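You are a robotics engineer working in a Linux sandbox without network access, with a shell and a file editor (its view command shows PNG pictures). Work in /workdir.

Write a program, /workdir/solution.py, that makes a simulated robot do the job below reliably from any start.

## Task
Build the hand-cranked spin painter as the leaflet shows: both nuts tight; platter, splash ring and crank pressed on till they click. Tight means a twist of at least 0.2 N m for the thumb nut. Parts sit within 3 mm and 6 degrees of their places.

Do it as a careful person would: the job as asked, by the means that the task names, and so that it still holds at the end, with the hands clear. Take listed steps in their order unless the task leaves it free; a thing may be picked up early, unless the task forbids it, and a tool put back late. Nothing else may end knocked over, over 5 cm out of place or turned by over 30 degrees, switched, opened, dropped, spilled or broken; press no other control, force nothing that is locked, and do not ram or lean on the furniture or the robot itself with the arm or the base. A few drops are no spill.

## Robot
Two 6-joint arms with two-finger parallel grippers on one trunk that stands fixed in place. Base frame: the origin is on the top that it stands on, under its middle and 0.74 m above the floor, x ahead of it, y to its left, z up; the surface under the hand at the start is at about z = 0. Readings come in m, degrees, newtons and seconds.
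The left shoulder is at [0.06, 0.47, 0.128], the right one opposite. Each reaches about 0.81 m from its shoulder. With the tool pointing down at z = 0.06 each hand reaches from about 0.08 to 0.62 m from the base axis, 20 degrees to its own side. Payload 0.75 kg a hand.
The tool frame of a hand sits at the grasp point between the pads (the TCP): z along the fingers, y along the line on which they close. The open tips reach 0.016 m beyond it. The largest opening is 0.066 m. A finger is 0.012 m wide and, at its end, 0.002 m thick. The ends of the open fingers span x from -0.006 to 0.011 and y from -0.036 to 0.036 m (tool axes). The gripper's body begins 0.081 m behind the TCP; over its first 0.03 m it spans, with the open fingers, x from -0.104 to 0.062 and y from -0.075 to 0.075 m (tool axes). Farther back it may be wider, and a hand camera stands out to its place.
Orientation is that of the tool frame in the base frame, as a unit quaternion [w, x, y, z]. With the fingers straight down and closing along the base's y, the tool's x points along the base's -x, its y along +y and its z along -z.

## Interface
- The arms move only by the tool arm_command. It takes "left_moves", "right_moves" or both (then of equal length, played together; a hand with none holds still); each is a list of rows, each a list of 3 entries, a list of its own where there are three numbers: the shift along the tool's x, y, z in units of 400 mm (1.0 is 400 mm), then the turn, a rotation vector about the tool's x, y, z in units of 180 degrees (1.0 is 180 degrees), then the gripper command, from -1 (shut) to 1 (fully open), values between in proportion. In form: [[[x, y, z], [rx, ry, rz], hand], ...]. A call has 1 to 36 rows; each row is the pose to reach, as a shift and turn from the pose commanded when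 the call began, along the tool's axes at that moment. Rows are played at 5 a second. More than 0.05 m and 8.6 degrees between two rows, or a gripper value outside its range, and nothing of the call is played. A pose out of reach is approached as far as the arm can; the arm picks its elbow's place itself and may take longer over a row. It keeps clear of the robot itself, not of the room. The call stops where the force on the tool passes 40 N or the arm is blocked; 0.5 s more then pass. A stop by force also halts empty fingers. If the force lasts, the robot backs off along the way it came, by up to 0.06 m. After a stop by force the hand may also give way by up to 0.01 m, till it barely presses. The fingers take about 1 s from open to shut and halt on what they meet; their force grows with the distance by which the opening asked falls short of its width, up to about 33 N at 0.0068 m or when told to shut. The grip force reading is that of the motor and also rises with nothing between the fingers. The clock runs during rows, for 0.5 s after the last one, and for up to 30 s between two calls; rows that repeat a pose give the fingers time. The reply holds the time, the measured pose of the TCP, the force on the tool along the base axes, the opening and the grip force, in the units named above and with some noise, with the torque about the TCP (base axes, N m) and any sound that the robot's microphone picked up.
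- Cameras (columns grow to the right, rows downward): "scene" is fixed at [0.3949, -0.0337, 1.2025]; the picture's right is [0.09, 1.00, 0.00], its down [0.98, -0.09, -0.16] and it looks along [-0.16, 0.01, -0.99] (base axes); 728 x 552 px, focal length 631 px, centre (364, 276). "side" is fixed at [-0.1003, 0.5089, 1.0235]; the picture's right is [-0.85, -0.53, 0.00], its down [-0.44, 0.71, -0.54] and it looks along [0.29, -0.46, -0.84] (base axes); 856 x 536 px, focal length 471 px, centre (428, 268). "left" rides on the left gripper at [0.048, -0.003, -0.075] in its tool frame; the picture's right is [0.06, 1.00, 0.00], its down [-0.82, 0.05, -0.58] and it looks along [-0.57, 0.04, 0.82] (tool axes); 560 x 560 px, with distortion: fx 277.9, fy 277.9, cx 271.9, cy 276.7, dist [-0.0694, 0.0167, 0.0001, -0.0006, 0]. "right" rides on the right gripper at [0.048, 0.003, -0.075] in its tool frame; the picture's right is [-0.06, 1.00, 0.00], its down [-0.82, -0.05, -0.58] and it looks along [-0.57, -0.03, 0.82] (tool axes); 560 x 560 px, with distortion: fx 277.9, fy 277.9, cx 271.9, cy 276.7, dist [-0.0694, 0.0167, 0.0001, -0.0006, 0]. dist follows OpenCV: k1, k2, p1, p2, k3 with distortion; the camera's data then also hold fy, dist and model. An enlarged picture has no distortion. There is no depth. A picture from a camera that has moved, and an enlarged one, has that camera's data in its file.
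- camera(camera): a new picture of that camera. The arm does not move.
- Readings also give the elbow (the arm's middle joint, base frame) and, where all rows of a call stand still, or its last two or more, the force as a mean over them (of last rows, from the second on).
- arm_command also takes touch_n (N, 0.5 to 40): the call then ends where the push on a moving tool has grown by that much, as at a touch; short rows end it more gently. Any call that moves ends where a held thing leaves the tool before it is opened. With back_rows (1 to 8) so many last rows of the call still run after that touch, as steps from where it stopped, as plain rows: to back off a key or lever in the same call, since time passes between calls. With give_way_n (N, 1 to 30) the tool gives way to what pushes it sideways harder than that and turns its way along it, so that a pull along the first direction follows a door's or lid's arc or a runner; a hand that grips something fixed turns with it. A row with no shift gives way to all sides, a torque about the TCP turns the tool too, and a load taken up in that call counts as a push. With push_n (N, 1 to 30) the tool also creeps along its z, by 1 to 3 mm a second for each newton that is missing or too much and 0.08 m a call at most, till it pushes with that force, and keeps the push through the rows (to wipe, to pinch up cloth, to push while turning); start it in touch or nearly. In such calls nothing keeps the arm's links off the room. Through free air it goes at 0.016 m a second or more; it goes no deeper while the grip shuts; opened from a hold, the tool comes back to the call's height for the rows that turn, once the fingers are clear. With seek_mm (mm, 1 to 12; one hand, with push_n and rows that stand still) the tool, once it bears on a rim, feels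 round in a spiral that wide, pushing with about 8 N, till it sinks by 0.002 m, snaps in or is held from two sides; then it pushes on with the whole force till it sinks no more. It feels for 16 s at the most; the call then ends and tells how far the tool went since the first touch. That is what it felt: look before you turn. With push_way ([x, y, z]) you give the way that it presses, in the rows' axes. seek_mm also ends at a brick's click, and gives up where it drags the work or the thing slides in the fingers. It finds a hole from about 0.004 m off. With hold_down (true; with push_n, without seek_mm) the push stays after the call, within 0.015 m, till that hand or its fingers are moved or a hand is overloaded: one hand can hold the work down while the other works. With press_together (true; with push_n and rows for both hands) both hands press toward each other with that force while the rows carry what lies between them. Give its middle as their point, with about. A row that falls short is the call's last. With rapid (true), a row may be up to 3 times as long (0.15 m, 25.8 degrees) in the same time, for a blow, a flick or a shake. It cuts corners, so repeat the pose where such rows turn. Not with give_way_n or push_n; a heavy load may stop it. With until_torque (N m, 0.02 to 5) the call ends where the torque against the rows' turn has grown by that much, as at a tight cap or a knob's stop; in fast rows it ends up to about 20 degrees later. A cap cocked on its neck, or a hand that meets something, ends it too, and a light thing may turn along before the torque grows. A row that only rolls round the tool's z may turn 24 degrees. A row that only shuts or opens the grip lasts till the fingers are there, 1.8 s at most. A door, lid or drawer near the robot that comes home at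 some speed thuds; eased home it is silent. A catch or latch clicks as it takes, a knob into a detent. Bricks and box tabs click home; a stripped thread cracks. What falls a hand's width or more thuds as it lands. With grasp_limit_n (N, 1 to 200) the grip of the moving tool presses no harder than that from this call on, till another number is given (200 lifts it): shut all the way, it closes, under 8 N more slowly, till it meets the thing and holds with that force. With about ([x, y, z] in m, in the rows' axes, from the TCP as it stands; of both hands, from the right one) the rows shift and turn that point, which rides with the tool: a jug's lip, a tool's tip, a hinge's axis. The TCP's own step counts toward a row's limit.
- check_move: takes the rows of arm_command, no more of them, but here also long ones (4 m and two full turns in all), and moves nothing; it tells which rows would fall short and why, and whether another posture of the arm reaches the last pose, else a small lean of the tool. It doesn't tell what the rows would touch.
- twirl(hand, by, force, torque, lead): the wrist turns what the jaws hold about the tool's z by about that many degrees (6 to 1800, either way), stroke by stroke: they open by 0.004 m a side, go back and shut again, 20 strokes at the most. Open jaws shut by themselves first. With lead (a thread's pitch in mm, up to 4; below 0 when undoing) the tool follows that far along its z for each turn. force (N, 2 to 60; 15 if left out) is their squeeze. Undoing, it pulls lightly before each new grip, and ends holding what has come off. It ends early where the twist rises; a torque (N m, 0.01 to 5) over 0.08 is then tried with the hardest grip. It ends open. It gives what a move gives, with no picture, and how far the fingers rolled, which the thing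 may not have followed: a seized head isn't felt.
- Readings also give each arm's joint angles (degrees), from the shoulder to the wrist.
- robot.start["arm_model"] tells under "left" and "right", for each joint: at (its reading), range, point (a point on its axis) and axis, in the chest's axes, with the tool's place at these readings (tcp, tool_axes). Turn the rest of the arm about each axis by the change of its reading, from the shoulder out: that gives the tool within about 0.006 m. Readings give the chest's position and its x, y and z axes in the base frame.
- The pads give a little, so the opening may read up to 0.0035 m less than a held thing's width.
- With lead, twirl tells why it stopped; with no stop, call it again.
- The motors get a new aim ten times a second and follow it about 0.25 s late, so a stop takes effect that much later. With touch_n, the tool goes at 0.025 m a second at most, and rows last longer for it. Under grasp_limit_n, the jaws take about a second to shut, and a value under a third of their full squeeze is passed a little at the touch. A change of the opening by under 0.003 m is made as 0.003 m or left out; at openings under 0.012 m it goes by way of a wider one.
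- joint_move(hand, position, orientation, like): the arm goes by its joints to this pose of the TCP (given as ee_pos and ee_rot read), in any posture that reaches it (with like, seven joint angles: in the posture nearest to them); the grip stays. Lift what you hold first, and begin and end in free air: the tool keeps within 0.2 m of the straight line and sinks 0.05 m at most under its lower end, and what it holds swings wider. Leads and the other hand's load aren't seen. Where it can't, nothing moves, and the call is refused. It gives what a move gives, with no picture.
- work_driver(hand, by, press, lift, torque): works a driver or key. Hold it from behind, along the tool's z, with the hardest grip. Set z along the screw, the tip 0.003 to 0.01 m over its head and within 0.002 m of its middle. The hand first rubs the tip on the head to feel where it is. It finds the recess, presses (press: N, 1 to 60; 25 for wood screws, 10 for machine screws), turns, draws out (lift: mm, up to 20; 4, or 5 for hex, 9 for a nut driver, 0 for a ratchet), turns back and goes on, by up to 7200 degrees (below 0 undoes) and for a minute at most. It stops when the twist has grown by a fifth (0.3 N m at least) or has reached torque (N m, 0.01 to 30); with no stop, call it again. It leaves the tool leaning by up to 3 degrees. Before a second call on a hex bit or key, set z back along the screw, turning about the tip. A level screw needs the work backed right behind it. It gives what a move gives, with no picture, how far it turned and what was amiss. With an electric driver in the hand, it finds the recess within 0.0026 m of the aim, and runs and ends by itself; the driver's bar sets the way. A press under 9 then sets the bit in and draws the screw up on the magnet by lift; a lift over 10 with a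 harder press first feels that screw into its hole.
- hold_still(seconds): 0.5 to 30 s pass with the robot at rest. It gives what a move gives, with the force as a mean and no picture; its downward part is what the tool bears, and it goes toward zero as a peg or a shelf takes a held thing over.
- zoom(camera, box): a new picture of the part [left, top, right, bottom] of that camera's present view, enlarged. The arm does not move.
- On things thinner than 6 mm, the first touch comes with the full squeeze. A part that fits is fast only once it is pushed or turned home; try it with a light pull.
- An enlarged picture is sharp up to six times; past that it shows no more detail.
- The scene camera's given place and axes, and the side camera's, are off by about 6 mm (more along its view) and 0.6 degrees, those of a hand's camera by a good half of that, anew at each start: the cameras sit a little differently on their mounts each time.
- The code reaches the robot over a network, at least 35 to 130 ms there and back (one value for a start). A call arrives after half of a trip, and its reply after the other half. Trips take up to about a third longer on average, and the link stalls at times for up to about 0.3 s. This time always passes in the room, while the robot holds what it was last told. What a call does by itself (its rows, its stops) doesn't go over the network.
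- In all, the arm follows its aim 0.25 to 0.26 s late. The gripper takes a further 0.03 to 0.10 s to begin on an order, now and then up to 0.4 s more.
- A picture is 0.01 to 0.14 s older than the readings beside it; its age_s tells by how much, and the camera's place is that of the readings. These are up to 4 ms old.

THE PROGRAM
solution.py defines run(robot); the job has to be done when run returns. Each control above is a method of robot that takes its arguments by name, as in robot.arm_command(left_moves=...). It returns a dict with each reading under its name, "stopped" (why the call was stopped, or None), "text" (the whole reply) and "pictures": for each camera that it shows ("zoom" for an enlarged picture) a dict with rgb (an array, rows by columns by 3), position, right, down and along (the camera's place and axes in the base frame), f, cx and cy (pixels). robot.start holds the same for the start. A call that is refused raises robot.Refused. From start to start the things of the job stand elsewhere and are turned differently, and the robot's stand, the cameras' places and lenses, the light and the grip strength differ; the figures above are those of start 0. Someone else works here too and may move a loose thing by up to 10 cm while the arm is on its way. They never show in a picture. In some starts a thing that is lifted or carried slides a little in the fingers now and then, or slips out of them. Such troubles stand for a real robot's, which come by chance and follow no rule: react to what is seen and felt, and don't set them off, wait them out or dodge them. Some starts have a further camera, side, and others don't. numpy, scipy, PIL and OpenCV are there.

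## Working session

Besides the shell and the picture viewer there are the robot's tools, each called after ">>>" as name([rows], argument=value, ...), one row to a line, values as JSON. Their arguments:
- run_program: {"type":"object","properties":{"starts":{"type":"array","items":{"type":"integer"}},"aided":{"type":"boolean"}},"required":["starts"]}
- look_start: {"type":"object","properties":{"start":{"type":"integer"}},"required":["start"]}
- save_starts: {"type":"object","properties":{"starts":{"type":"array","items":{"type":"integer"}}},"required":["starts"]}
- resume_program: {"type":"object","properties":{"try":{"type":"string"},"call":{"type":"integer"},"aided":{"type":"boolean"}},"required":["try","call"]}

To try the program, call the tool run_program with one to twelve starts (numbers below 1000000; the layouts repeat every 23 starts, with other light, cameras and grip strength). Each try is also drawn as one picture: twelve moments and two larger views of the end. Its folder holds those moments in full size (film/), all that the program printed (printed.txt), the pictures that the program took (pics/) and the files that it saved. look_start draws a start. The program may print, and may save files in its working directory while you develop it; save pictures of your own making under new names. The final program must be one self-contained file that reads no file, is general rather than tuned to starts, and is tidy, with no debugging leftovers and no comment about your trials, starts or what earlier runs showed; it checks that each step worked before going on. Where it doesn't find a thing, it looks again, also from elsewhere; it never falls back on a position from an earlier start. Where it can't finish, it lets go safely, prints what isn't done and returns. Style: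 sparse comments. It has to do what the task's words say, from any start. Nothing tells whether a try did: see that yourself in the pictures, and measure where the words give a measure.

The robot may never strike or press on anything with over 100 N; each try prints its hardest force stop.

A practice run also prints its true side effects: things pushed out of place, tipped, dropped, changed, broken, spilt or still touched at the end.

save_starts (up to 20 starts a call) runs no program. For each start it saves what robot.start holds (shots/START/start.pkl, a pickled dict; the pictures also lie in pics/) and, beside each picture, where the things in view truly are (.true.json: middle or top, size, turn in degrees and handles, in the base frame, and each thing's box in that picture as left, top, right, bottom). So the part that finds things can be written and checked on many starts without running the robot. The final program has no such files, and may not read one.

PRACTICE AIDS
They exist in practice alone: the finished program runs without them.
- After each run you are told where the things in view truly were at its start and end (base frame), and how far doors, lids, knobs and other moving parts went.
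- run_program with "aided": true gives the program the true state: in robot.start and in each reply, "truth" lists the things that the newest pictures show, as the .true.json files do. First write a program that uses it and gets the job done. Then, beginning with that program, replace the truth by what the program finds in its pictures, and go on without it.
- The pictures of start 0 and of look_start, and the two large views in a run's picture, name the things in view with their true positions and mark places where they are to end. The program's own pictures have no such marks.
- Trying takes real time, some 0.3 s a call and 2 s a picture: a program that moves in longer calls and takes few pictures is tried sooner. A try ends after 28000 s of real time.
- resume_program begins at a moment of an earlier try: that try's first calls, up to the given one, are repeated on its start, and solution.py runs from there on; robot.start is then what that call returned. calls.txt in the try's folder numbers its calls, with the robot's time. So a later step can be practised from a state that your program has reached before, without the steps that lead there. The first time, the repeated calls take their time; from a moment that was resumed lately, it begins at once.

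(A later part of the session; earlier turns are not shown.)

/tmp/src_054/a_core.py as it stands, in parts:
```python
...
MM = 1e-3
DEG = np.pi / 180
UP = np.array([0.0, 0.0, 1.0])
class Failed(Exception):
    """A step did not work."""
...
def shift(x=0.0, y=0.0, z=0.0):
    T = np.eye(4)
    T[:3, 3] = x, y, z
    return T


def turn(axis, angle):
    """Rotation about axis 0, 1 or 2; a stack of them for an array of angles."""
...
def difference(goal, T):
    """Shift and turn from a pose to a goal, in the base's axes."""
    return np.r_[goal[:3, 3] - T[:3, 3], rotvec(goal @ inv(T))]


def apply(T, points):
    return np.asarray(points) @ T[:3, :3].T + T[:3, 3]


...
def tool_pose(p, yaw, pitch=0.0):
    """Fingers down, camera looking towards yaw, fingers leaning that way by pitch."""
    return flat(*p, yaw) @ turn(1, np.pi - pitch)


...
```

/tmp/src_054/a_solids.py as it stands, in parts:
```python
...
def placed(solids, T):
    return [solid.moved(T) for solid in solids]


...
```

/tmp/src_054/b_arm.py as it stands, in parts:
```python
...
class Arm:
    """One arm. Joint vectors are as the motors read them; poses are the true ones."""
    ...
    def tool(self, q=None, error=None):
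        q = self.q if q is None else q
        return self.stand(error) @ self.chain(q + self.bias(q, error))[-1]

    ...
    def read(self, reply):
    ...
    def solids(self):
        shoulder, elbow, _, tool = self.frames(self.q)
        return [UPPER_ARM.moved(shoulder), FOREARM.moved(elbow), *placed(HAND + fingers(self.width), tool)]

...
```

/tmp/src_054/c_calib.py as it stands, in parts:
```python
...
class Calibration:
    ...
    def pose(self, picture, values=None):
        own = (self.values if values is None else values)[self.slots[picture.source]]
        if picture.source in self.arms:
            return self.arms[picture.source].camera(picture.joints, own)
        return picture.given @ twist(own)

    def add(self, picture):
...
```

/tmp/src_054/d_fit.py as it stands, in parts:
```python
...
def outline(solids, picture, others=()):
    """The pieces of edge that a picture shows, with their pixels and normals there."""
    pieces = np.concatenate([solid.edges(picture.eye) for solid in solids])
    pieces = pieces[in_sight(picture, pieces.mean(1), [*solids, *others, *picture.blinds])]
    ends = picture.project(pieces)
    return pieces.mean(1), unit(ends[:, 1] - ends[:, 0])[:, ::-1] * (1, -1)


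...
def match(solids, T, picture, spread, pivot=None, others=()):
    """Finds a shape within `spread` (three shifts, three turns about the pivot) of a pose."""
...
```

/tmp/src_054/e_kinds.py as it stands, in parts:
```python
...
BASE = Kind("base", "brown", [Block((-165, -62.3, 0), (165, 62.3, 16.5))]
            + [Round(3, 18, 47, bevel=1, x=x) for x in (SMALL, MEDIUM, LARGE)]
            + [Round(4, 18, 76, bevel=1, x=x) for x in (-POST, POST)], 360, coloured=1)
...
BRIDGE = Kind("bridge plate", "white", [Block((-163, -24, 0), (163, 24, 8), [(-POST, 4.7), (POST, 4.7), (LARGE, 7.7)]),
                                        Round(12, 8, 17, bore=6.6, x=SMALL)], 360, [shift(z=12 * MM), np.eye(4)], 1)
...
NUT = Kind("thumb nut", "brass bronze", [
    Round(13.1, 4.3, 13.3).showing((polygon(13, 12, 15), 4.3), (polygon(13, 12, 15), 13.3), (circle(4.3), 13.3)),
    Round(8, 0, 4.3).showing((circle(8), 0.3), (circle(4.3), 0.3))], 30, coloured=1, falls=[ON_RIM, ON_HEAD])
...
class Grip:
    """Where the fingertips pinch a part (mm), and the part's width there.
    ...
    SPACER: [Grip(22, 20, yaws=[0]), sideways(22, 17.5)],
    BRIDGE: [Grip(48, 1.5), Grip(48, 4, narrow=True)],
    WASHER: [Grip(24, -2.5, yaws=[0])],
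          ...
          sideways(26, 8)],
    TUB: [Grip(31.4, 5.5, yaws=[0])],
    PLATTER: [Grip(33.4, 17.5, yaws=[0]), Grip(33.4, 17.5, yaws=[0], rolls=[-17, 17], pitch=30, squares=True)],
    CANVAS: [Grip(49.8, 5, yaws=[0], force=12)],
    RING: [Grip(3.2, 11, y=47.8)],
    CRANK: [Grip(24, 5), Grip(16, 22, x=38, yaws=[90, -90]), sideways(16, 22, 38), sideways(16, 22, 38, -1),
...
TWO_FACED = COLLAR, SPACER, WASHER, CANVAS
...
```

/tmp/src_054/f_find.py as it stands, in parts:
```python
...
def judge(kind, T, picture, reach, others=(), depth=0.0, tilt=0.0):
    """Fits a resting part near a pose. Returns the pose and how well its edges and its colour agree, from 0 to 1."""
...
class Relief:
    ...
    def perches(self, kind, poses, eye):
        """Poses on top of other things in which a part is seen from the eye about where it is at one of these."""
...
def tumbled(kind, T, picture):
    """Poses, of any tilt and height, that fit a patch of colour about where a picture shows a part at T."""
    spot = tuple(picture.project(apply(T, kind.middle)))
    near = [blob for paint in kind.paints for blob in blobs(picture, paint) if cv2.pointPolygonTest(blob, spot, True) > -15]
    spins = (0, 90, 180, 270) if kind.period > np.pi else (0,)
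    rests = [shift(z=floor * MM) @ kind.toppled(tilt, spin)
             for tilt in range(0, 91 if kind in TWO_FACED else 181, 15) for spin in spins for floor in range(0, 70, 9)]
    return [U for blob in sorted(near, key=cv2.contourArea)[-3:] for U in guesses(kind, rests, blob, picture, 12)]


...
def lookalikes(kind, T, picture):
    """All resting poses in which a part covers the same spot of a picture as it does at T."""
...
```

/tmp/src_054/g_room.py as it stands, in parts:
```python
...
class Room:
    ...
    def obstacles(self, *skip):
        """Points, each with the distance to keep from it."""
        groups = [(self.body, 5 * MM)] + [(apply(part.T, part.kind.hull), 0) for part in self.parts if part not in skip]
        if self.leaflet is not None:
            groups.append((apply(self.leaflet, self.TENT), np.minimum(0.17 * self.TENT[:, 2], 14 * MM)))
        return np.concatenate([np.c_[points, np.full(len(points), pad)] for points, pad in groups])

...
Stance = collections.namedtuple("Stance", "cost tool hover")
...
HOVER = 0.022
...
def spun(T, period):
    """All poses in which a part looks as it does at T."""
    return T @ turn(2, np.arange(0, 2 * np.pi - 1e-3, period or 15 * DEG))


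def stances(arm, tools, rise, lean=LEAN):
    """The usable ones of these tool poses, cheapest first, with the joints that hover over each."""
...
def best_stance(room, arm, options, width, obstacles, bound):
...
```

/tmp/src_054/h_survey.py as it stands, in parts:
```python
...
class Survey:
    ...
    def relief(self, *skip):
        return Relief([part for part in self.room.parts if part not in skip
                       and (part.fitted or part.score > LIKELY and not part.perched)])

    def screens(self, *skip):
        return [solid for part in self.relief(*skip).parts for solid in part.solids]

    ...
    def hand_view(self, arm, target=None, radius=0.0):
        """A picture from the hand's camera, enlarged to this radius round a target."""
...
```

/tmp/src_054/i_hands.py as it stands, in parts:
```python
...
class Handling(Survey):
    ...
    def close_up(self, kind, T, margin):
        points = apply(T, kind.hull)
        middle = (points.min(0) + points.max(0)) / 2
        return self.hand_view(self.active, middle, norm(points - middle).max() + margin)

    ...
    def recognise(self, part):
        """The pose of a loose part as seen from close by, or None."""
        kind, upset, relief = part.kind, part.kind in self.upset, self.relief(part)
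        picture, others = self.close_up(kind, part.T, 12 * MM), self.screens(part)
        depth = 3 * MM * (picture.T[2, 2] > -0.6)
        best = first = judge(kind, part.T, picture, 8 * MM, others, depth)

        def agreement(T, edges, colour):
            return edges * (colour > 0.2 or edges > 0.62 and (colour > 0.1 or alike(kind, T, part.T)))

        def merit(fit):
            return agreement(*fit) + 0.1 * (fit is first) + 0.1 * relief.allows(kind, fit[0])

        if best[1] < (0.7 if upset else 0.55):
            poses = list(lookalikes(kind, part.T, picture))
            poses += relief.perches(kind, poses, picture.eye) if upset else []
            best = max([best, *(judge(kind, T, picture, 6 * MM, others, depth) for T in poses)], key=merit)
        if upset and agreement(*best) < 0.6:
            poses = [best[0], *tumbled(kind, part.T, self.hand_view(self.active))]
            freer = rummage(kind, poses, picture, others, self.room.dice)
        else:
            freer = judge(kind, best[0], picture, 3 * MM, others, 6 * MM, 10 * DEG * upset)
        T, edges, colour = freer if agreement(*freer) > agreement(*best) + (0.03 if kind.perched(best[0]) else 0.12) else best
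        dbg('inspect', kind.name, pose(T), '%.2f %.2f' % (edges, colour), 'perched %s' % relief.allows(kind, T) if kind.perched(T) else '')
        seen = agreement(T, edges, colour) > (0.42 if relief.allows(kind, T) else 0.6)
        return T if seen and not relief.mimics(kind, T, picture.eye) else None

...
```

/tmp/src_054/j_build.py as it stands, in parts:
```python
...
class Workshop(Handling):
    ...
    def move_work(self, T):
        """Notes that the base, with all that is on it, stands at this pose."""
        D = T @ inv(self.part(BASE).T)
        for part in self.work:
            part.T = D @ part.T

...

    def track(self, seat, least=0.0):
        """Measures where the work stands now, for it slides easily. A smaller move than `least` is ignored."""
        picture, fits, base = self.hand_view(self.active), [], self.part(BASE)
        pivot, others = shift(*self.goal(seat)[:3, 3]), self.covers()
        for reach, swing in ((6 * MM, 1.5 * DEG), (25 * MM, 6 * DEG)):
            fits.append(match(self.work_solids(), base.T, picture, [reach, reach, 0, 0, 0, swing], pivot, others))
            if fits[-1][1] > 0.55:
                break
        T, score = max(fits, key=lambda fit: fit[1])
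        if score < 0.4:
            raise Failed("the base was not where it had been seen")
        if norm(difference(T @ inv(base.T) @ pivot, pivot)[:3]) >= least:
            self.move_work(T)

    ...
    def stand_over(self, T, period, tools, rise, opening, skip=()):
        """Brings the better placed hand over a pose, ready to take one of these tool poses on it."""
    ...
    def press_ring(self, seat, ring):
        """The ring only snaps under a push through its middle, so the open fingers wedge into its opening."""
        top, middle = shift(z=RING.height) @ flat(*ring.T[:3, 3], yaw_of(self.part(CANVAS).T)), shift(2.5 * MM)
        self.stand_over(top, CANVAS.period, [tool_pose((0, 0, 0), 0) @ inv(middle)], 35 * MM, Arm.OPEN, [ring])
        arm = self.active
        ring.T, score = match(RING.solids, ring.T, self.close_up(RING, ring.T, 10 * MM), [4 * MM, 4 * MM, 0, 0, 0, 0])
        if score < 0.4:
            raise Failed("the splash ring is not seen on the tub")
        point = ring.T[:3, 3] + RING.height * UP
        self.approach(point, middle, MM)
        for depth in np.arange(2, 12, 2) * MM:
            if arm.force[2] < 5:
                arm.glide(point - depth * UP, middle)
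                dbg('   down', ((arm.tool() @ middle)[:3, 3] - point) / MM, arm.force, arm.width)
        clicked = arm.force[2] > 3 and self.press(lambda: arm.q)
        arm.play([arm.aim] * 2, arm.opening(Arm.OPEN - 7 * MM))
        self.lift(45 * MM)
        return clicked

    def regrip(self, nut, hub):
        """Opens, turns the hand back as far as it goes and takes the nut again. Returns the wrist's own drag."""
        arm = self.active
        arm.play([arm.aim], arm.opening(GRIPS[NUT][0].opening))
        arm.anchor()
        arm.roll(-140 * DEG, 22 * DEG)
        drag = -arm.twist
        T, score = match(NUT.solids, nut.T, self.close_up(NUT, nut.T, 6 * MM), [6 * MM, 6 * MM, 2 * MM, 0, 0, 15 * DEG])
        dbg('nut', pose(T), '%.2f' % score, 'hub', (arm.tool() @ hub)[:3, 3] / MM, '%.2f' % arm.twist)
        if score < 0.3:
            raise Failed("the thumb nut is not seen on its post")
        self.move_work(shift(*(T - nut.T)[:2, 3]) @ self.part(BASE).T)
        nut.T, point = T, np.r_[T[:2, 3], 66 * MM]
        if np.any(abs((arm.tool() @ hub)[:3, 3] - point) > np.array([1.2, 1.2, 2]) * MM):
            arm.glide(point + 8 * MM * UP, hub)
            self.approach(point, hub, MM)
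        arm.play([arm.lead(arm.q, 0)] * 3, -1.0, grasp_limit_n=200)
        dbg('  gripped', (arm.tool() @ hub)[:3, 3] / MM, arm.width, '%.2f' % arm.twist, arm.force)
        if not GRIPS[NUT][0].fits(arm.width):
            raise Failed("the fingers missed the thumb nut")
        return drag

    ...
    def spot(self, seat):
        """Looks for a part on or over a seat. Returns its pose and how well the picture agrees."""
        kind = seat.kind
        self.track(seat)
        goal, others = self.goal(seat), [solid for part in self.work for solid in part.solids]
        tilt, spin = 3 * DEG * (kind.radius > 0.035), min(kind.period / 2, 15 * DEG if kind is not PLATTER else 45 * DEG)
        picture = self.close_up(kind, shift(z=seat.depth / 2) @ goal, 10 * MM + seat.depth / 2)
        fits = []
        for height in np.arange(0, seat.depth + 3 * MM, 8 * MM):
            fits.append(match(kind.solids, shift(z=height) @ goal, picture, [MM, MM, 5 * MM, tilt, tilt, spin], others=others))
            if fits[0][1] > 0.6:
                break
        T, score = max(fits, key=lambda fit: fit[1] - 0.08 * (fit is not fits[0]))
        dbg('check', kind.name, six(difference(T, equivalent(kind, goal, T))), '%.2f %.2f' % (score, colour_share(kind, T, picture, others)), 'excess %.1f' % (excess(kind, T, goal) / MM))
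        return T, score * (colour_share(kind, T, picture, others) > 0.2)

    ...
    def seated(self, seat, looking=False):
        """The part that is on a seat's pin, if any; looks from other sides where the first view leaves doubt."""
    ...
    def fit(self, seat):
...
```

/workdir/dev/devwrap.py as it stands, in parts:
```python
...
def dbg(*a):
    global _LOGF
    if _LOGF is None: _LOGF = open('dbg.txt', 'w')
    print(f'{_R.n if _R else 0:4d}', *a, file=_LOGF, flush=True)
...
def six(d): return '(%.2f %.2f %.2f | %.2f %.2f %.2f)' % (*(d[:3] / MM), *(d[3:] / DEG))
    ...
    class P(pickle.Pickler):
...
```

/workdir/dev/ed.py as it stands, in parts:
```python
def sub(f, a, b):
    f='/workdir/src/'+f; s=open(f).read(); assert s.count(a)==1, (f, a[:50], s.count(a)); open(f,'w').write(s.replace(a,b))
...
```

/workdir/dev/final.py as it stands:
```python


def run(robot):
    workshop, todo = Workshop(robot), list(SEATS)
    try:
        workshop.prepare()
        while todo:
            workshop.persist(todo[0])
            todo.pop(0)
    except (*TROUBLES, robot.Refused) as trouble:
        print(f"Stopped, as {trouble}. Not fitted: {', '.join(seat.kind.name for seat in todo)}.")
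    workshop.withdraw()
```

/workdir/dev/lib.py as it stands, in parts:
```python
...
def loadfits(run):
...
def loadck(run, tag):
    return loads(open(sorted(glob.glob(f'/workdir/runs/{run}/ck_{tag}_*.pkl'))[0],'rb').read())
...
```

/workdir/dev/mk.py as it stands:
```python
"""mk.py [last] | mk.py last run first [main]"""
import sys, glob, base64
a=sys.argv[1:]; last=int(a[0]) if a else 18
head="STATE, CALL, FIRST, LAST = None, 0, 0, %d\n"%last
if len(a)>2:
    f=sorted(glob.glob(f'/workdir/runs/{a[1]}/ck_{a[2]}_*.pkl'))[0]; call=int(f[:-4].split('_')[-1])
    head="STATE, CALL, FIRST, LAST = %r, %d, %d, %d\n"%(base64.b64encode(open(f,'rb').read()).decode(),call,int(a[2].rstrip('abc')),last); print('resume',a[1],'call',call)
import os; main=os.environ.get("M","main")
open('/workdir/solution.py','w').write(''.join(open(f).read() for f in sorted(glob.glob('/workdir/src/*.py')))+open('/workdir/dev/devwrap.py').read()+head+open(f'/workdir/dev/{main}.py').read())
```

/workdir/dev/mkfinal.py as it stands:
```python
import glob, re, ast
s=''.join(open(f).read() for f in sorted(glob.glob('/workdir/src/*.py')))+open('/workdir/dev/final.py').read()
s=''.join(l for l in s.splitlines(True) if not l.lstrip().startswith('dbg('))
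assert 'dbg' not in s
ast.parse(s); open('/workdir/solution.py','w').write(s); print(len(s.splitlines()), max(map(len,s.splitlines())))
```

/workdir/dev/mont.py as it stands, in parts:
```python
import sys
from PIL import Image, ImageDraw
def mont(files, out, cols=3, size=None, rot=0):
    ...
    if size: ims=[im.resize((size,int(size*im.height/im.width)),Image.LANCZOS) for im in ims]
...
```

```bash
cd /workdir/dev; export PYTHONPATH=.:$PYTHONPATH; cat > /tmp/p.py <<'EOF'
from ed import *
sub('i_hands.py', '''        if best[1] < (0.7 if upset else 0.55):
            poses = list(lookalikes(kind, part.T, picture))
            poses += relief.perches(kind, poses, picture.eye) if upset else []
            best = max([best, *(judge(kind, T, picture, 6 * MM, others, depth) for T in poses)], key=merit)
''', '''        if kind is BRIDGE:  # From afar it looks much the same either way round.
            best = max(best, judge(kind, part.T @ turn(2, np.pi), picture, 8 * MM, others, depth), key=merit)
        if best[1] < (0.7 if upset else 0.55):
            poses = list(lookalikes(kind, part.T, picture))
            poses += relief.perches(kind, poses, picture.eye) if upset else []
            best = max([best, *(judge(kind, T, picture, 6 * MM, others, depth) for T in poses)], key=merit)
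''')
sub('f_find.py', '''             for tilt in range(0, 91 if kind in TWO_FACED else 181, 15) for spin in spins for floor in range(0, 70, 9)]
''', '''             for tilt in range(0, steepest + 1, 15) for spin in spins for floor in range(0, 70, 9)]
''')
sub('f_find.py', '''    spins = (0, 90, 180, 270) if kind.period > np.pi else (0,)
''', '''    spins = (0, 90, 180, 270) if kind.period > np.pi else (0,)
    steepest = 45 if kind is BRIDGE else 90 if kind in TWO_FACED else 180
''')
sub('j_build.py', '''    def track(self, seat, least=0.0):''', '''    def orient(self):
        """Settles which way round the bare base lies, by its pins."""
        base, votes = self.part(BASE), np.zeros(2)
        tools = [tool_pose(30 * MM * UP, np.pi / 2, lean * DEG) @ shift(50 * MM, 0, -45 * MM) for lean in (-15, 0, 15, 30)]
        for _ in range(3):
            self.stand_over(base.T, np.pi, tools, HOVER, Arm.OPEN)
            picture, others = self.hand_view(self.active, apply(base.T, 30 * MM * UP), 0.1), self.screens(base)
            ways = [match(BASE.solids, base.T @ turn(2, yaw), picture, [10 * MM, 10 * MM, 0, 0, 0, 3 * DEG], others=others)[0]
                    for yaw in (0, np.pi)]
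            votes += [min(match([pin], T, picture, [2 * MM, 2 * MM, 0, 0, 0, 0], others=others)[1] for pin in BASE.solids[1:4])
                      for T in ways]
            dbg('orient', votes, [six(difference(T, base.T @ turn(2, yaw))) for T, yaw in zip(ways, (0, np.pi))])
            if np.ptp(votes) > 0.2:
                return self.move_work(ways[votes.argmax()])
        raise Failed("it is not clear which way round the base lies")

    def track(self, seat, least=0.0):''')
sub('j_build.py', '''        kind = seat.kind
        part = self.seated(seat) if self.tried_seat is seat else None
''', '''        kind = seat.kind
        if len(self.work) == 1 and not self.tried_seat:
            self.orient()
        part = self.seated(seat) if self.tried_seat is seat else None
''')
sub('j_build.py', "[4 * MM, 4 * MM, 0, 0, 0, 0])\n        if score < 0.4:", "[4 * MM, 4 * MM, 2 * MM, 0, 0, 0])\n        if score < 0.4:")
sub('e_kinds.py', "BRIDGE: [Grip(48, 1.5), Grip(48, 4, narrow=True)],", "BRIDGE: [Grip(48, 1.5, pitch=40), Grip(48, 4, pitch=40, narrow=True)],")
sub('e_kinds.py', "TUB: [Grip(31.4, 5.5, yaws=[0])],", "TUB: [Grip(31.4, 5.5, yaws=[0], pitch=10), Grip(31.4, 5.5, yaws=[0], pitch=30, narrow=True)],")
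sub('e_kinds.py', "RING: [Grip(3.2, 11, y=47.8)],", "RING: [Grip(3.2, 11, y=47.8, pitch=50)],")
EOF
python /tmp/p.py; python names.py; grep -n "nut \[" ../runs/054_start1[345]/dbg.txt | awk '{ if ($10+0 < 0.5) print }' | cut -c1-150 | head
```

```text
undefined set()
attrs set()
unused {'persistent_id', 'persistent_load', 'run'}
../runs/054_start13/dbg.txt:73:  69 thumb nut [494.0 23.0 0.0 | 6.1 tilt 0.0] 1.32
../runs/054_start13/dbg.txt:79:  69 thumb nut [478.5 180.2 0.0 | 2.3 tilt 0.0] 1.05
../runs/054_start13/dbg.txt:789: 670 nut [273.6 175.3 70.5 | -87.9 tilt 0.0] 0.72 hub [273.5  174.76  96.6 ] -0.04
../runs/054_start13/dbg.txt:796: 679 nut [272.9 175.8 69.5 | -90.5 tilt 0.0] 0.70 hub [274.38 174.39  66.41] -0.09
../runs/054_start13/dbg.txt:804: 689 nut [273.3 175.8 68.6 | -84.3 tilt 0.0] 0.72 hub [273.28 175.94  66.6 ] 0.01
../runs/054_start13/dbg.txt:808: 694 nut [272.9 176.2 67.6 | -78.2 tilt 0.0] 0.77 hub [273.63 175.72  67.28] -0.02
../runs/054_start13/dbg.txt:812: 699 nut [273.1 176.3 66.6 | -73.5 tilt 0.0] 0.76 hub [274.09 176.23  67.66] -0.02
../runs/054_start13/dbg.txt:816: 704 nut [273.7 176.2 65.5 | -64.0 tilt 0.0] 0.72 hub [274.4  176.06  68.16] -0.04
../runs/054_start13/dbg.txt:824: 714 nut [273.6 176.1 64.3 | -61.3 tilt 0.0] 0.74 hub [274.33 175.81  66.25] -0.06
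../runs/054_start13/dbg.txt:828: 719 nut [274.7 176.2 63.3 | -49.7 tilt 0.0] 0.80 hub [274.76 175.53  66.66] -0.03
```

```bash
cd /workdir/dev; export PYTHONPATH=.:$PYTHONPATH; cat > o3.py <<'EOF'
from lib import *
from multiprocessing import Pool
def one(run):
    fits=loadfits(run); out=[]; n=0
    for i,f in enumerate(fits):
        if f['by'][0]=='regrip':
            n+=1
            if f['out'][1]<0.55:
                p=f['picture']; row=['%.2f %s'%(f['out'][1],six(difference(f['out'][0],f['T'])))]
                T,s=match(NUT.solids,f['T']@turn(2,15*DEG),p,f['spread']); row.append('%.2f %s'%(s,six(difference(T,f['T']))))
                T,s=match(NUT.solids,f['T'],p,[2*MM,2*MM,1.5*MM,0,0,15*DEG]); row.append('%.2f %s'%(s,six(difference(T,f['T']))))
                out.append(run+' %d  '%i+' | '.join(row))
    return '\n'.join(out+['%s n=%d'%(run,n)])
runs=[os.path.basename(r) for r in sorted(glob.glob('/workdir/runs/05[04]_*')) if os.path.exists(r+'/fits.pkl')]
with Pool(2) as P:
    for r in P.map(one,runs): print(r)
EOF
time python o3.py | sed 's/| -\?0.00 -\?0.00 /| /g'
```

```text
050_start50 239  0.35 (-0.35 0.20 0.35 | -6.35) | 0.72 (-0.42 0.40 0.06 | 14.25) | 0.48 (-0.37 0.22 0.28 | 12.08)
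050_start50 246  0.53 (-3.21 -0.39 0.61 | -4.92) | 0.72 (-3.17 -0.04 -0.04 | 16.41) | 0.36 (-3.17 0.19 -0.34 | 10.82)
050_start50 272  0.44 (-1.49 0.15 0.08 | 9.40) | 0.78 (-1.47 0.06 0.05 | 13.75) | 0.50 (-1.19 0.11 0.55 | -9.92)
050_start50 n=21
050_start52 213  0.49 (-0.98 -0.03 0.56 | 4.01) | 0.80 (-1.03 0.31 0.24 | 14.78) | 0.82 (-1.01 0.34 0.20 | 14.76)
050_start52 n=18
050_start54 258  0.53 (0.15 -0.29 0.99 | 13.22) | 0.75 (0.18 0.13 0.21 | 22.99) | 0.75 (0.19 0.13 0.20 | -6.98)
050_start54 282  0.41 (-2.78 0.01 0.42 | -2.66) | 0.75 (-2.94 -0.33 0.03 | 12.31) | 0.53 (-2.16 -0.29 1.40 | 1.86)
050_start54 n=18
050_start57 217  0.39 (-0.65 -0.11 0.17 | -8.19) | 0.71 (-0.63 -0.03 0.26 | 14.99) | 0.71 (-0.63 -0.03 0.26 | 14.94)
050_start57 246  0.42 (-0.09 -0.01 -0.24 | -1.72) | 0.81 (-0.20 -0.12 -0.23 | 12.89) | 0.45 (-0.39 -0.15 -0.35 | -0.71)
050_start57 248  0.40 (0.03 -0.02 -0.44 | 3.52) | 0.75 (0.27 0.06 0.17 | 14.91) | 0.35 (0.41 0.06 0.07 | -6.38)
050_start57 n=18
050_start69 206  0.51 (-0.85 0.21 0.30 | 9.11) | 0.78 (-0.77 0.45 -0.17 | 13.05) | 0.79 (-0.75 0.46 -0.18 | 12.99)
050_start69 208  0.38 (-2.24 -0.24 1.02 | 3.95) | 0.73 (-2.24 0.28 -0.03 | 16.83) | 0.44 (-2.42 -0.50 1.62 | 1.51)
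050_start69 n=18
050_start70 n=19
054_start12 n=0
054_start13 n=18
054_start14 384  0.38 (-1.14 0.01 0.29 | -3.83) | 0.79 (-1.71 0.01 -0.11 | 9.67) | 0.79 (-1.73 0.01 -0.16 | 9.66)
054_start14 386  0.54 (0.62 0.29 1.67 | 1.59) | 0.75 (-0.14 0.17 0.19 | 12.46) | 0.74 (-0.15 0.19 0.19 | 12.40)
054_start14 410  0.34 (-0.47 0.35 -0.35 | 2.20) | 0.77 (-0.27 0.27 0.23 | 14.89) | 0.50 (-0.11 0.26 0.54 | -12.55)
054_start14 n=18
054_start15 225  0.53 (-1.45 0.06 0.66 | 6.07) | 0.73 (-1.36 0.37 0.02 | 12.38) | 0.75 (-1.36 0.37 0.03 | 12.29)
054_start15 226  0.35 (2.53 -0.39 -0.15 | -0.81) | 0.75 (2.59 -0.21 -0.47 | 14.40) | 0.76 (2.61 -0.20 -0.47 | 14.32)
054_start15 250  0.34 (0.23 -0.24 0.48 | -1.81) | 0.76 (-0.03 -0.23 0.13 | 16.43) | 0.35 (-0.18 -0.35 -0.26 | -1.44)
054_start15 n=18
054_start16 n=0
054_start17 540  0.44 (-1.38 0.58 0.03 | -5.02) | 0.78 (-1.42 0.83 -0.36 | 5.51) | 0.77 (-1.42 0.83 -0.35 | 5.48)
054_start17 541  0.39 (-1.20 -0.39 0.67 | 2.16) | 0.68 (-1.28 0.32 -0.06 | 18.12) | 0.40 (-1.32 -0.21 0.80 | -1.04)
054_start17 542  0.39 (-0.06 0.25 -0.03 | 2.66) | 0.72 (-0.07 0.79 -0.77 | 21.20) | 0.71 (-0.08 0.80 -0.78 | -8.69)
054_start17 n=19
real	0m44.395s
user	1m12.841s
sys	0m2.608s
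```

```bash
cd /workdir/dev; export PYTHONPATH=.:$PYTHONPATH; cat > /tmp/p.py <<'EOF'
from ed import *
sub('j_build.py', '''        T, score = match(NUT.solids, nut.T, self.close_up(NUT, nut.T, 6 * MM), [6 * MM, 6 * MM, 2 * MM, 0, 0, 15 * DEG])
''', '''        picture, spread = self.close_up(NUT, nut.T, 6 * MM), [6 * MM, 6 * MM, 2 * MM, 0, 0, 10 * DEG]
        T, score = max((match(NUT.solids, T, picture, spread) for T in nut.T @ turn(2, np.array([0, 10, -10]) * DEG)),
                       key=lambda fit: fit[1])
''')
EOF
python /tmp/p.py; python names.py
cat > o3.py <<'EOF'
from lib import *
from multiprocessing import Pool
def one(run):
    fits=loadfits(run); out=[]; t=time.time()
    for i,f in enumerate(fits):
        if f['by'][0]=='regrip':
            p=f['picture']; spread=[6 * MM, 6 * MM, 2 * MM, 0, 0, 10 * DEG]
            T,s=max((match(NUT.solids, T, p, spread) for T in f['T'] @ turn(2, np.array([0, 10, -10]) * DEG)),key=lambda fit: fit[1])
            out.append(s)
    return run+' n=%d min %.2f  %.2f s each'%(len(out),min(out,default=0),(time.time()-t)/max(1,len(out)))
runs=[os.path.basename(r) for r in sorted(glob.glob('/workdir/runs/05[04]_*')) if os.path.exists(r+'/fits.pkl')]
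with Pool(2) as P:
    for r in P.map(one,runs): print(r)
EOF
time python o3.py; cat fuzz.py | head -60
```

```text
undefined set()
attrs set()
unused {'run', 'persistent_load', 'persistent_id'}
050_start50 n=21 min 0.72  0.14 s each
050_start52 n=18 min 0.71  0.11 s each
050_start54 n=18 min 0.70  0.12 s each
050_start57 n=18 min 0.71  0.11 s each
050_start69 n=18 min 0.69  0.12 s each
050_start70 n=19 min 0.69  0.09 s each
054_start12 n=0 min 0.00  0.00 s each
054_start13 n=18 min 0.69  0.08 s each
054_start14 n=18 min 0.71  0.16 s each
054_start15 n=18 min 0.67  0.13 s each
054_start16 n=0 min 0.00  0.00 s each
054_start17 n=19 min 0.68  0.09 s each
"""fuzz.py run ck seed [rate]: runs the building code on a kinematic stand-in, with random troubles, to shake out exceptions"""
import sys
exec(open('/workdir/dev/lib.py').read())
run, ck, seed = sys.argv[1], sys.argv[2], int(sys.argv[3]); RATE = float(sys.argv[4]) if len(sys.argv) > 4 else 0.01
rng = np.random.default_rng(seed); VERB = os.environ.get('V')
def dbg(*a):
    if VERB or str(a[0]).startswith('TROUBLE'): print(*a, [f.name for f in traceback.extract_tb(a[1].__traceback__)][1:] if str(a[0]).startswith('TROUBLE') else '')
class Mock:
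    class Refused(Exception): pass
    def __init__(s): s.n = 0; s.start = FakeRobot('/workdir/runs/' + run).start
    def bind(s, ws):
        s.ws = ws; s.aim = {k: a.aim.copy() for k, a in ws.arms.items()}; s.q = {k: a.q.copy() for k, a in ws.arms.items()}; s.w = {k: 0.066 for k in ws.arms}; s.want = 0.02
    def reply(s, **more):
        r = dict(stopped=None, time=0, text='')
        for k, a in s.ws.arms.items():
            T = a.chain(s.q[k])[-1]; fn = sys._getframe(); names = []
            while fn: names.append(fn.f_code.co_name); fn = fn.f_back
            r.update({k + '_ee_pos': T[:3, 3], k + '_ee_rot': np.roll(Rotation.from_matrix(T[:3, :3]).as_quat(), 1), k + '_joint angles': np.insert(s.q[k] * a.signs / DEG, 2, 0),
                      k + '_grip_width': s.w[k], k + '_force': [0, 0, 12.0 * (rng.random() < (0.5 if 'press_ring' == names[4] else RATE))], k + '_grasp_force': 30, k + '_ft_torque': [0, 0, 0.45 * ('tighten' in names) * (rng.random() < 0.7)]})
        if 'press' in names and rng.random() < 0.25: r['heard'] = 'click'
        r.update(more); return r
    def arm_command(s, left_moves=None, right_moves=None, **o):
        s.n += 1; k = 'left' if left_moves else 'right'; a = s.ws.arms[k]; rows = left_moves or right_moves; assert 1 <= len(rows) <= 36
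        Ds = [twist([*np.array(r[0]) * 0.4, *np.array(r[1]) * np.pi]) for r in rows]
        for A, B in zip([np.eye(4)] + Ds, Ds):
            d = inv(A) @ B; rv = rotvec(d); roll = norm(rv[:2]) < 1e-3 and norm(d[:3, 3]) < 1e-4
            if norm(d[:3, 3]) > 0.05 or norm(rv) > (24 if roll else 8.6) * DEG: print('ROW TOO LONG', norm(d[:3, 3]), norm(rv) / DEG, [f.name for f in traceback.extract_stack()[-5:-1]]); raise s.Refused('row')
        T0 = a.chain(s.aim[k])[-1]
        for D in Ds:
            s.aim[k] = a.solve(T0 @ D); pull = s.aim[k] - a.lead(s.q[k], 0); b = a.friction(s.q[k]); s.q[k] = s.q[k] + pull - pull.clip(-b, b)
        g = (rows[-1][2] + 1) * 0.033
        if g > 1e-4: s.w[k] = g
        elif s.w[k] > s.want: s.w[k] = s.want - 0.001
        if g < 1e-4 and rng.random() < RATE / 5: s.w[k] = 0.0
        stop = ('until_torque' in o and rng.random() < 0.3) or rng.random() < RATE / 10
        if stop: s.aim[k] = s.q[k].copy()
        return s.reply(stopped='torque' if stop else None)
    def joint_move(s, hand, position, orientation):
        a = s.ws.arms[hand]; s.aim[hand] = a.solve(frame(Rotation.from_quat(np.roll(orientation, -1)).as_matrix(), position)); return s.reply()
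    def pic(s, camera):
        s.n += 1
        if camera in s.ws.arms: a = s.ws.arms[camera]; T = a.chain(s.q[camera])[-1] @ a.mount
        else: T = s.ws.fixed[camera].given
        return dict(rgb=np.zeros((560, 560, 3), np.uint8), f=278., cx=280., cy=280., right=T[:3, 0], down=T[:3, 1], along=T[:3, 2], position=T[:3, 3])
    def camera(s, camera): return dict(pictures={camera: s.pic(camera)})
    def zoom(s, camera, box): return dict(pictures={'zoom': s.pic(camera)})
_R = rb = Mock(); ws = loadck(run, ck); rb.bind(ws); ws.calibration.add = lambda p: None; ws.missed = getattr(ws, "missed", [])
fresh = Workshop(rb); fresh.__dict__.update(ws.__dict__); ws = fresh; rb.ws = ws
for k, v in vars(Room(ws.arms.values())).items(): ws.room.__dict__.setdefault(k, v)
homes = [(p.kind, p.T.copy()) for p in ws.room.parts]
def match(solids, T, picture, spread, pivot=None, others=()):
    outline(placed(solids, T), picture, others)
    return nudge(shift(*T[:3, 3]), np.array(spread) * 0.05 * rng.normal(size=6)) @ T, 0.2 if rng.random() < RATE else 0.8
def search(solids, T, *a): return T, 0.5, None
def colour_share(*a): return 0.9
def sightings(picture, kinds, upset, screens, relief, hints):
    for kind in kinds:
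        for k, T in [h for h in homes if h[0] is kind]: yield k, T.copy(), 0.8
_take = Workshop.take
def take(self, plan): rb.want = plan.grip.width; return _take(self, plan)
real	0m55.182s
user	1m38.455s
sys	0m2.900s
```

```bash
cd /workdir/dev; export PYTHONPATH=.:$PYTHONPATH; python - <<'EOF'
s=open('fuzz.py').read()
s=s.replace("""    outline(placed(solids, T), picture, others)
""","""    outline(placed(solids, T), picture, others)
    if len(solids) == 1 and solids[0] in BASE.solids[1:4] and T[:3, 0] @ ws.part(BASE).T[:3, 0] < 0: return T, 0.05
""")
open('fuzz.py','w').write(s)
EOF
(timeout 500 python fuzz.py 047_start26 0 1 0.02 2>&1 | tail -8 | cut -c1-200) &
cat > o4.py <<'EOF'
from lib import *
import lib
done=set()
for r in sorted(glob.glob('/workdir/runs/0[45]*_start*/ck_0_*.pkl'),reverse=True):
    run=r.split('/')[-2]; lay=int(run.split('start')[1])%23
    if lay in done: continue
    try: ws=loadck(run,0)
    except Exception as e: continue
    done.add(lay); room=ws.room; base=ws.part(BASE); room.tried=[]
    tools = [tool_pose(30 * MM * UP, np.pi / 2, lean * DEG) @ shift(50 * MM, 0, -45 * MM) for lean in (-15, 0, 15, 30)]
    row=[]
    for k in range(3):
        best=(Stance(60,None,None),None)
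        for arm, G in itertools.product(ws.arms.values(), tools):
            options = stances(arm, spun(base.T, np.pi) @ G, HOVER)
            if stance := best_stance(room, arm, options, Arm.OPEN, room.obstacles(), best[0].cost): best = stance, arm
        st,arm=best; room.tried.append(st.tool)
        row.append('%s %.1f lean %.0f'%(arm.side,st.cost,np.arccos(-st.tool[2,2].clip(-1,1))/DEG))
    print(lay,run,pose(base.T) ,row)
EOF
python o4.py; wait
```

```text
17 054_start17 [302.2 -85.9 0.0 | -92.2 tilt 0.0] ['right 0.1 lean 0', 'right 0.8 lean 0', 'right 1.0 lean 15']
16 054_start16 [286.9 -308.6 0.0 | 91.9 tilt 0.0] ['right 0.0 lean 0', 'right 1.0 lean 15', 'right 1.0 lean 15']
15 054_start15 [295.6 -80.7 0.0 | -90.0 tilt 0.0] ['right 0.1 lean 0', 'right 0.7 lean 0', 'right 1.0 lean 15']
14 054_start14 [296.3 -196.8 0.0 | -91.7 tilt 0.0] ['right 0.0 lean 0', 'right 1.0 lean 15', 'right 1.1 lean 15']
13 054_start13 [275.4 30.5 0.0 | -89.4 tilt 0.0] ['left 0.1 lean 0', 'left 0.8 lean 0', 'left 1.0 lean 15']
12 054_start12 [303.9 -178.1 0.0 | -91.3 tilt 0.0] ['right 0.0 lean 0', 'right 1.0 lean 15', 'right 1.1 lean 15']
7 053_start99 [260.5 -183.9 0.0 | -85.0 tilt 0.0] ['right 0.0 lean 0', 'right 1.0 lean 15', 'right 1.1 lean 0']
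6 053_start98 [281.7 10.7 0.0 | -91.4 tilt 0.0] ['left 0.1 lean 0', 'right 0.7 lean 0', 'left 1.0 lean 15']
5 053_start97 [297.4 -87.9 0.0 | -88.9 tilt 0.0] ['right 0.1 lean 0', 'right 1.0 lean 0', 'right 1.0 lean 15']
4 053_start96 [274.5 18.9 0.0 | -88.0 tilt 0.0] ['right 0.1 lean 0', 'left 0.7 lean 0', 'right 1.0 lean 15']
3 053_start95 [280.9 -22.2 0.0 | -85.9 tilt 0.0] ['right 0.1 lean 0', 'right 0.7 lean 0', 'right 1.0 lean 15']
2 053_start94 [297.1 23.5 0.0 | -88.9 tilt 0.0] ['right 0.1 lean 0', 'left 0.7 lean 0', 'left 1.1 lean 15']
1 052_start93 [301.7 40.2 0.0 | -90.4 tilt 0.0] ['left 0.1 lean 0', 'left 0.8 lean 0', 'left 1.0 lean 15']
0 052_start92 [248.0 31.0 0.0 | -90.8 tilt 0.0] ['left 0.1 lean 0', 'left 0.6 lean 0', 'left 1.1 lean 15']
11 052_start80 [290.2 -1.8 0.0 | -85.0 tilt 0.0] ['right 0.1 lean 0', 'left 0.6 lean 0', 'right 1.0 lean 15']
8 052_start77 [298.6 1.3 0.0 | -88.1 tilt 0.0] ['right 0.1 lean 0', 'left 0.8 lean 0', 'right 1.0 lean 15']
10 051_start79 [187.5 9.1 0.0 | -92.0 tilt 0.0] ['left 0.1 lean 0', 'right 0.4 lean 0', 'left 1.1 lean 15']
9 051_start78 [299.0 -58.3 0.0 | -92.9 tilt 0.0] ['right 0.1 lean 0', 'right 0.7 lean 0', 'right 1.0 lean 15']
seat 12 94 17
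seat 13 35 17
seat 14 36 18
TROUBLE the small blank canvas has left the fingers  ['fit', 'bring', 'enter', 'feel']
small blank canvas: the small blank canvas has left the fingers
seat 15 47 20
seat 16 50 21
seat 17 66 23
```

```bash
cd /workdir/dev; export PYTHONPATH=.:$PYTHONPATH; python mkfinal.py; awk 'length>128' ../solution.py; M=main python mk.py; cp -r ../src /tmp/src_055
```

```text
2289 127
```

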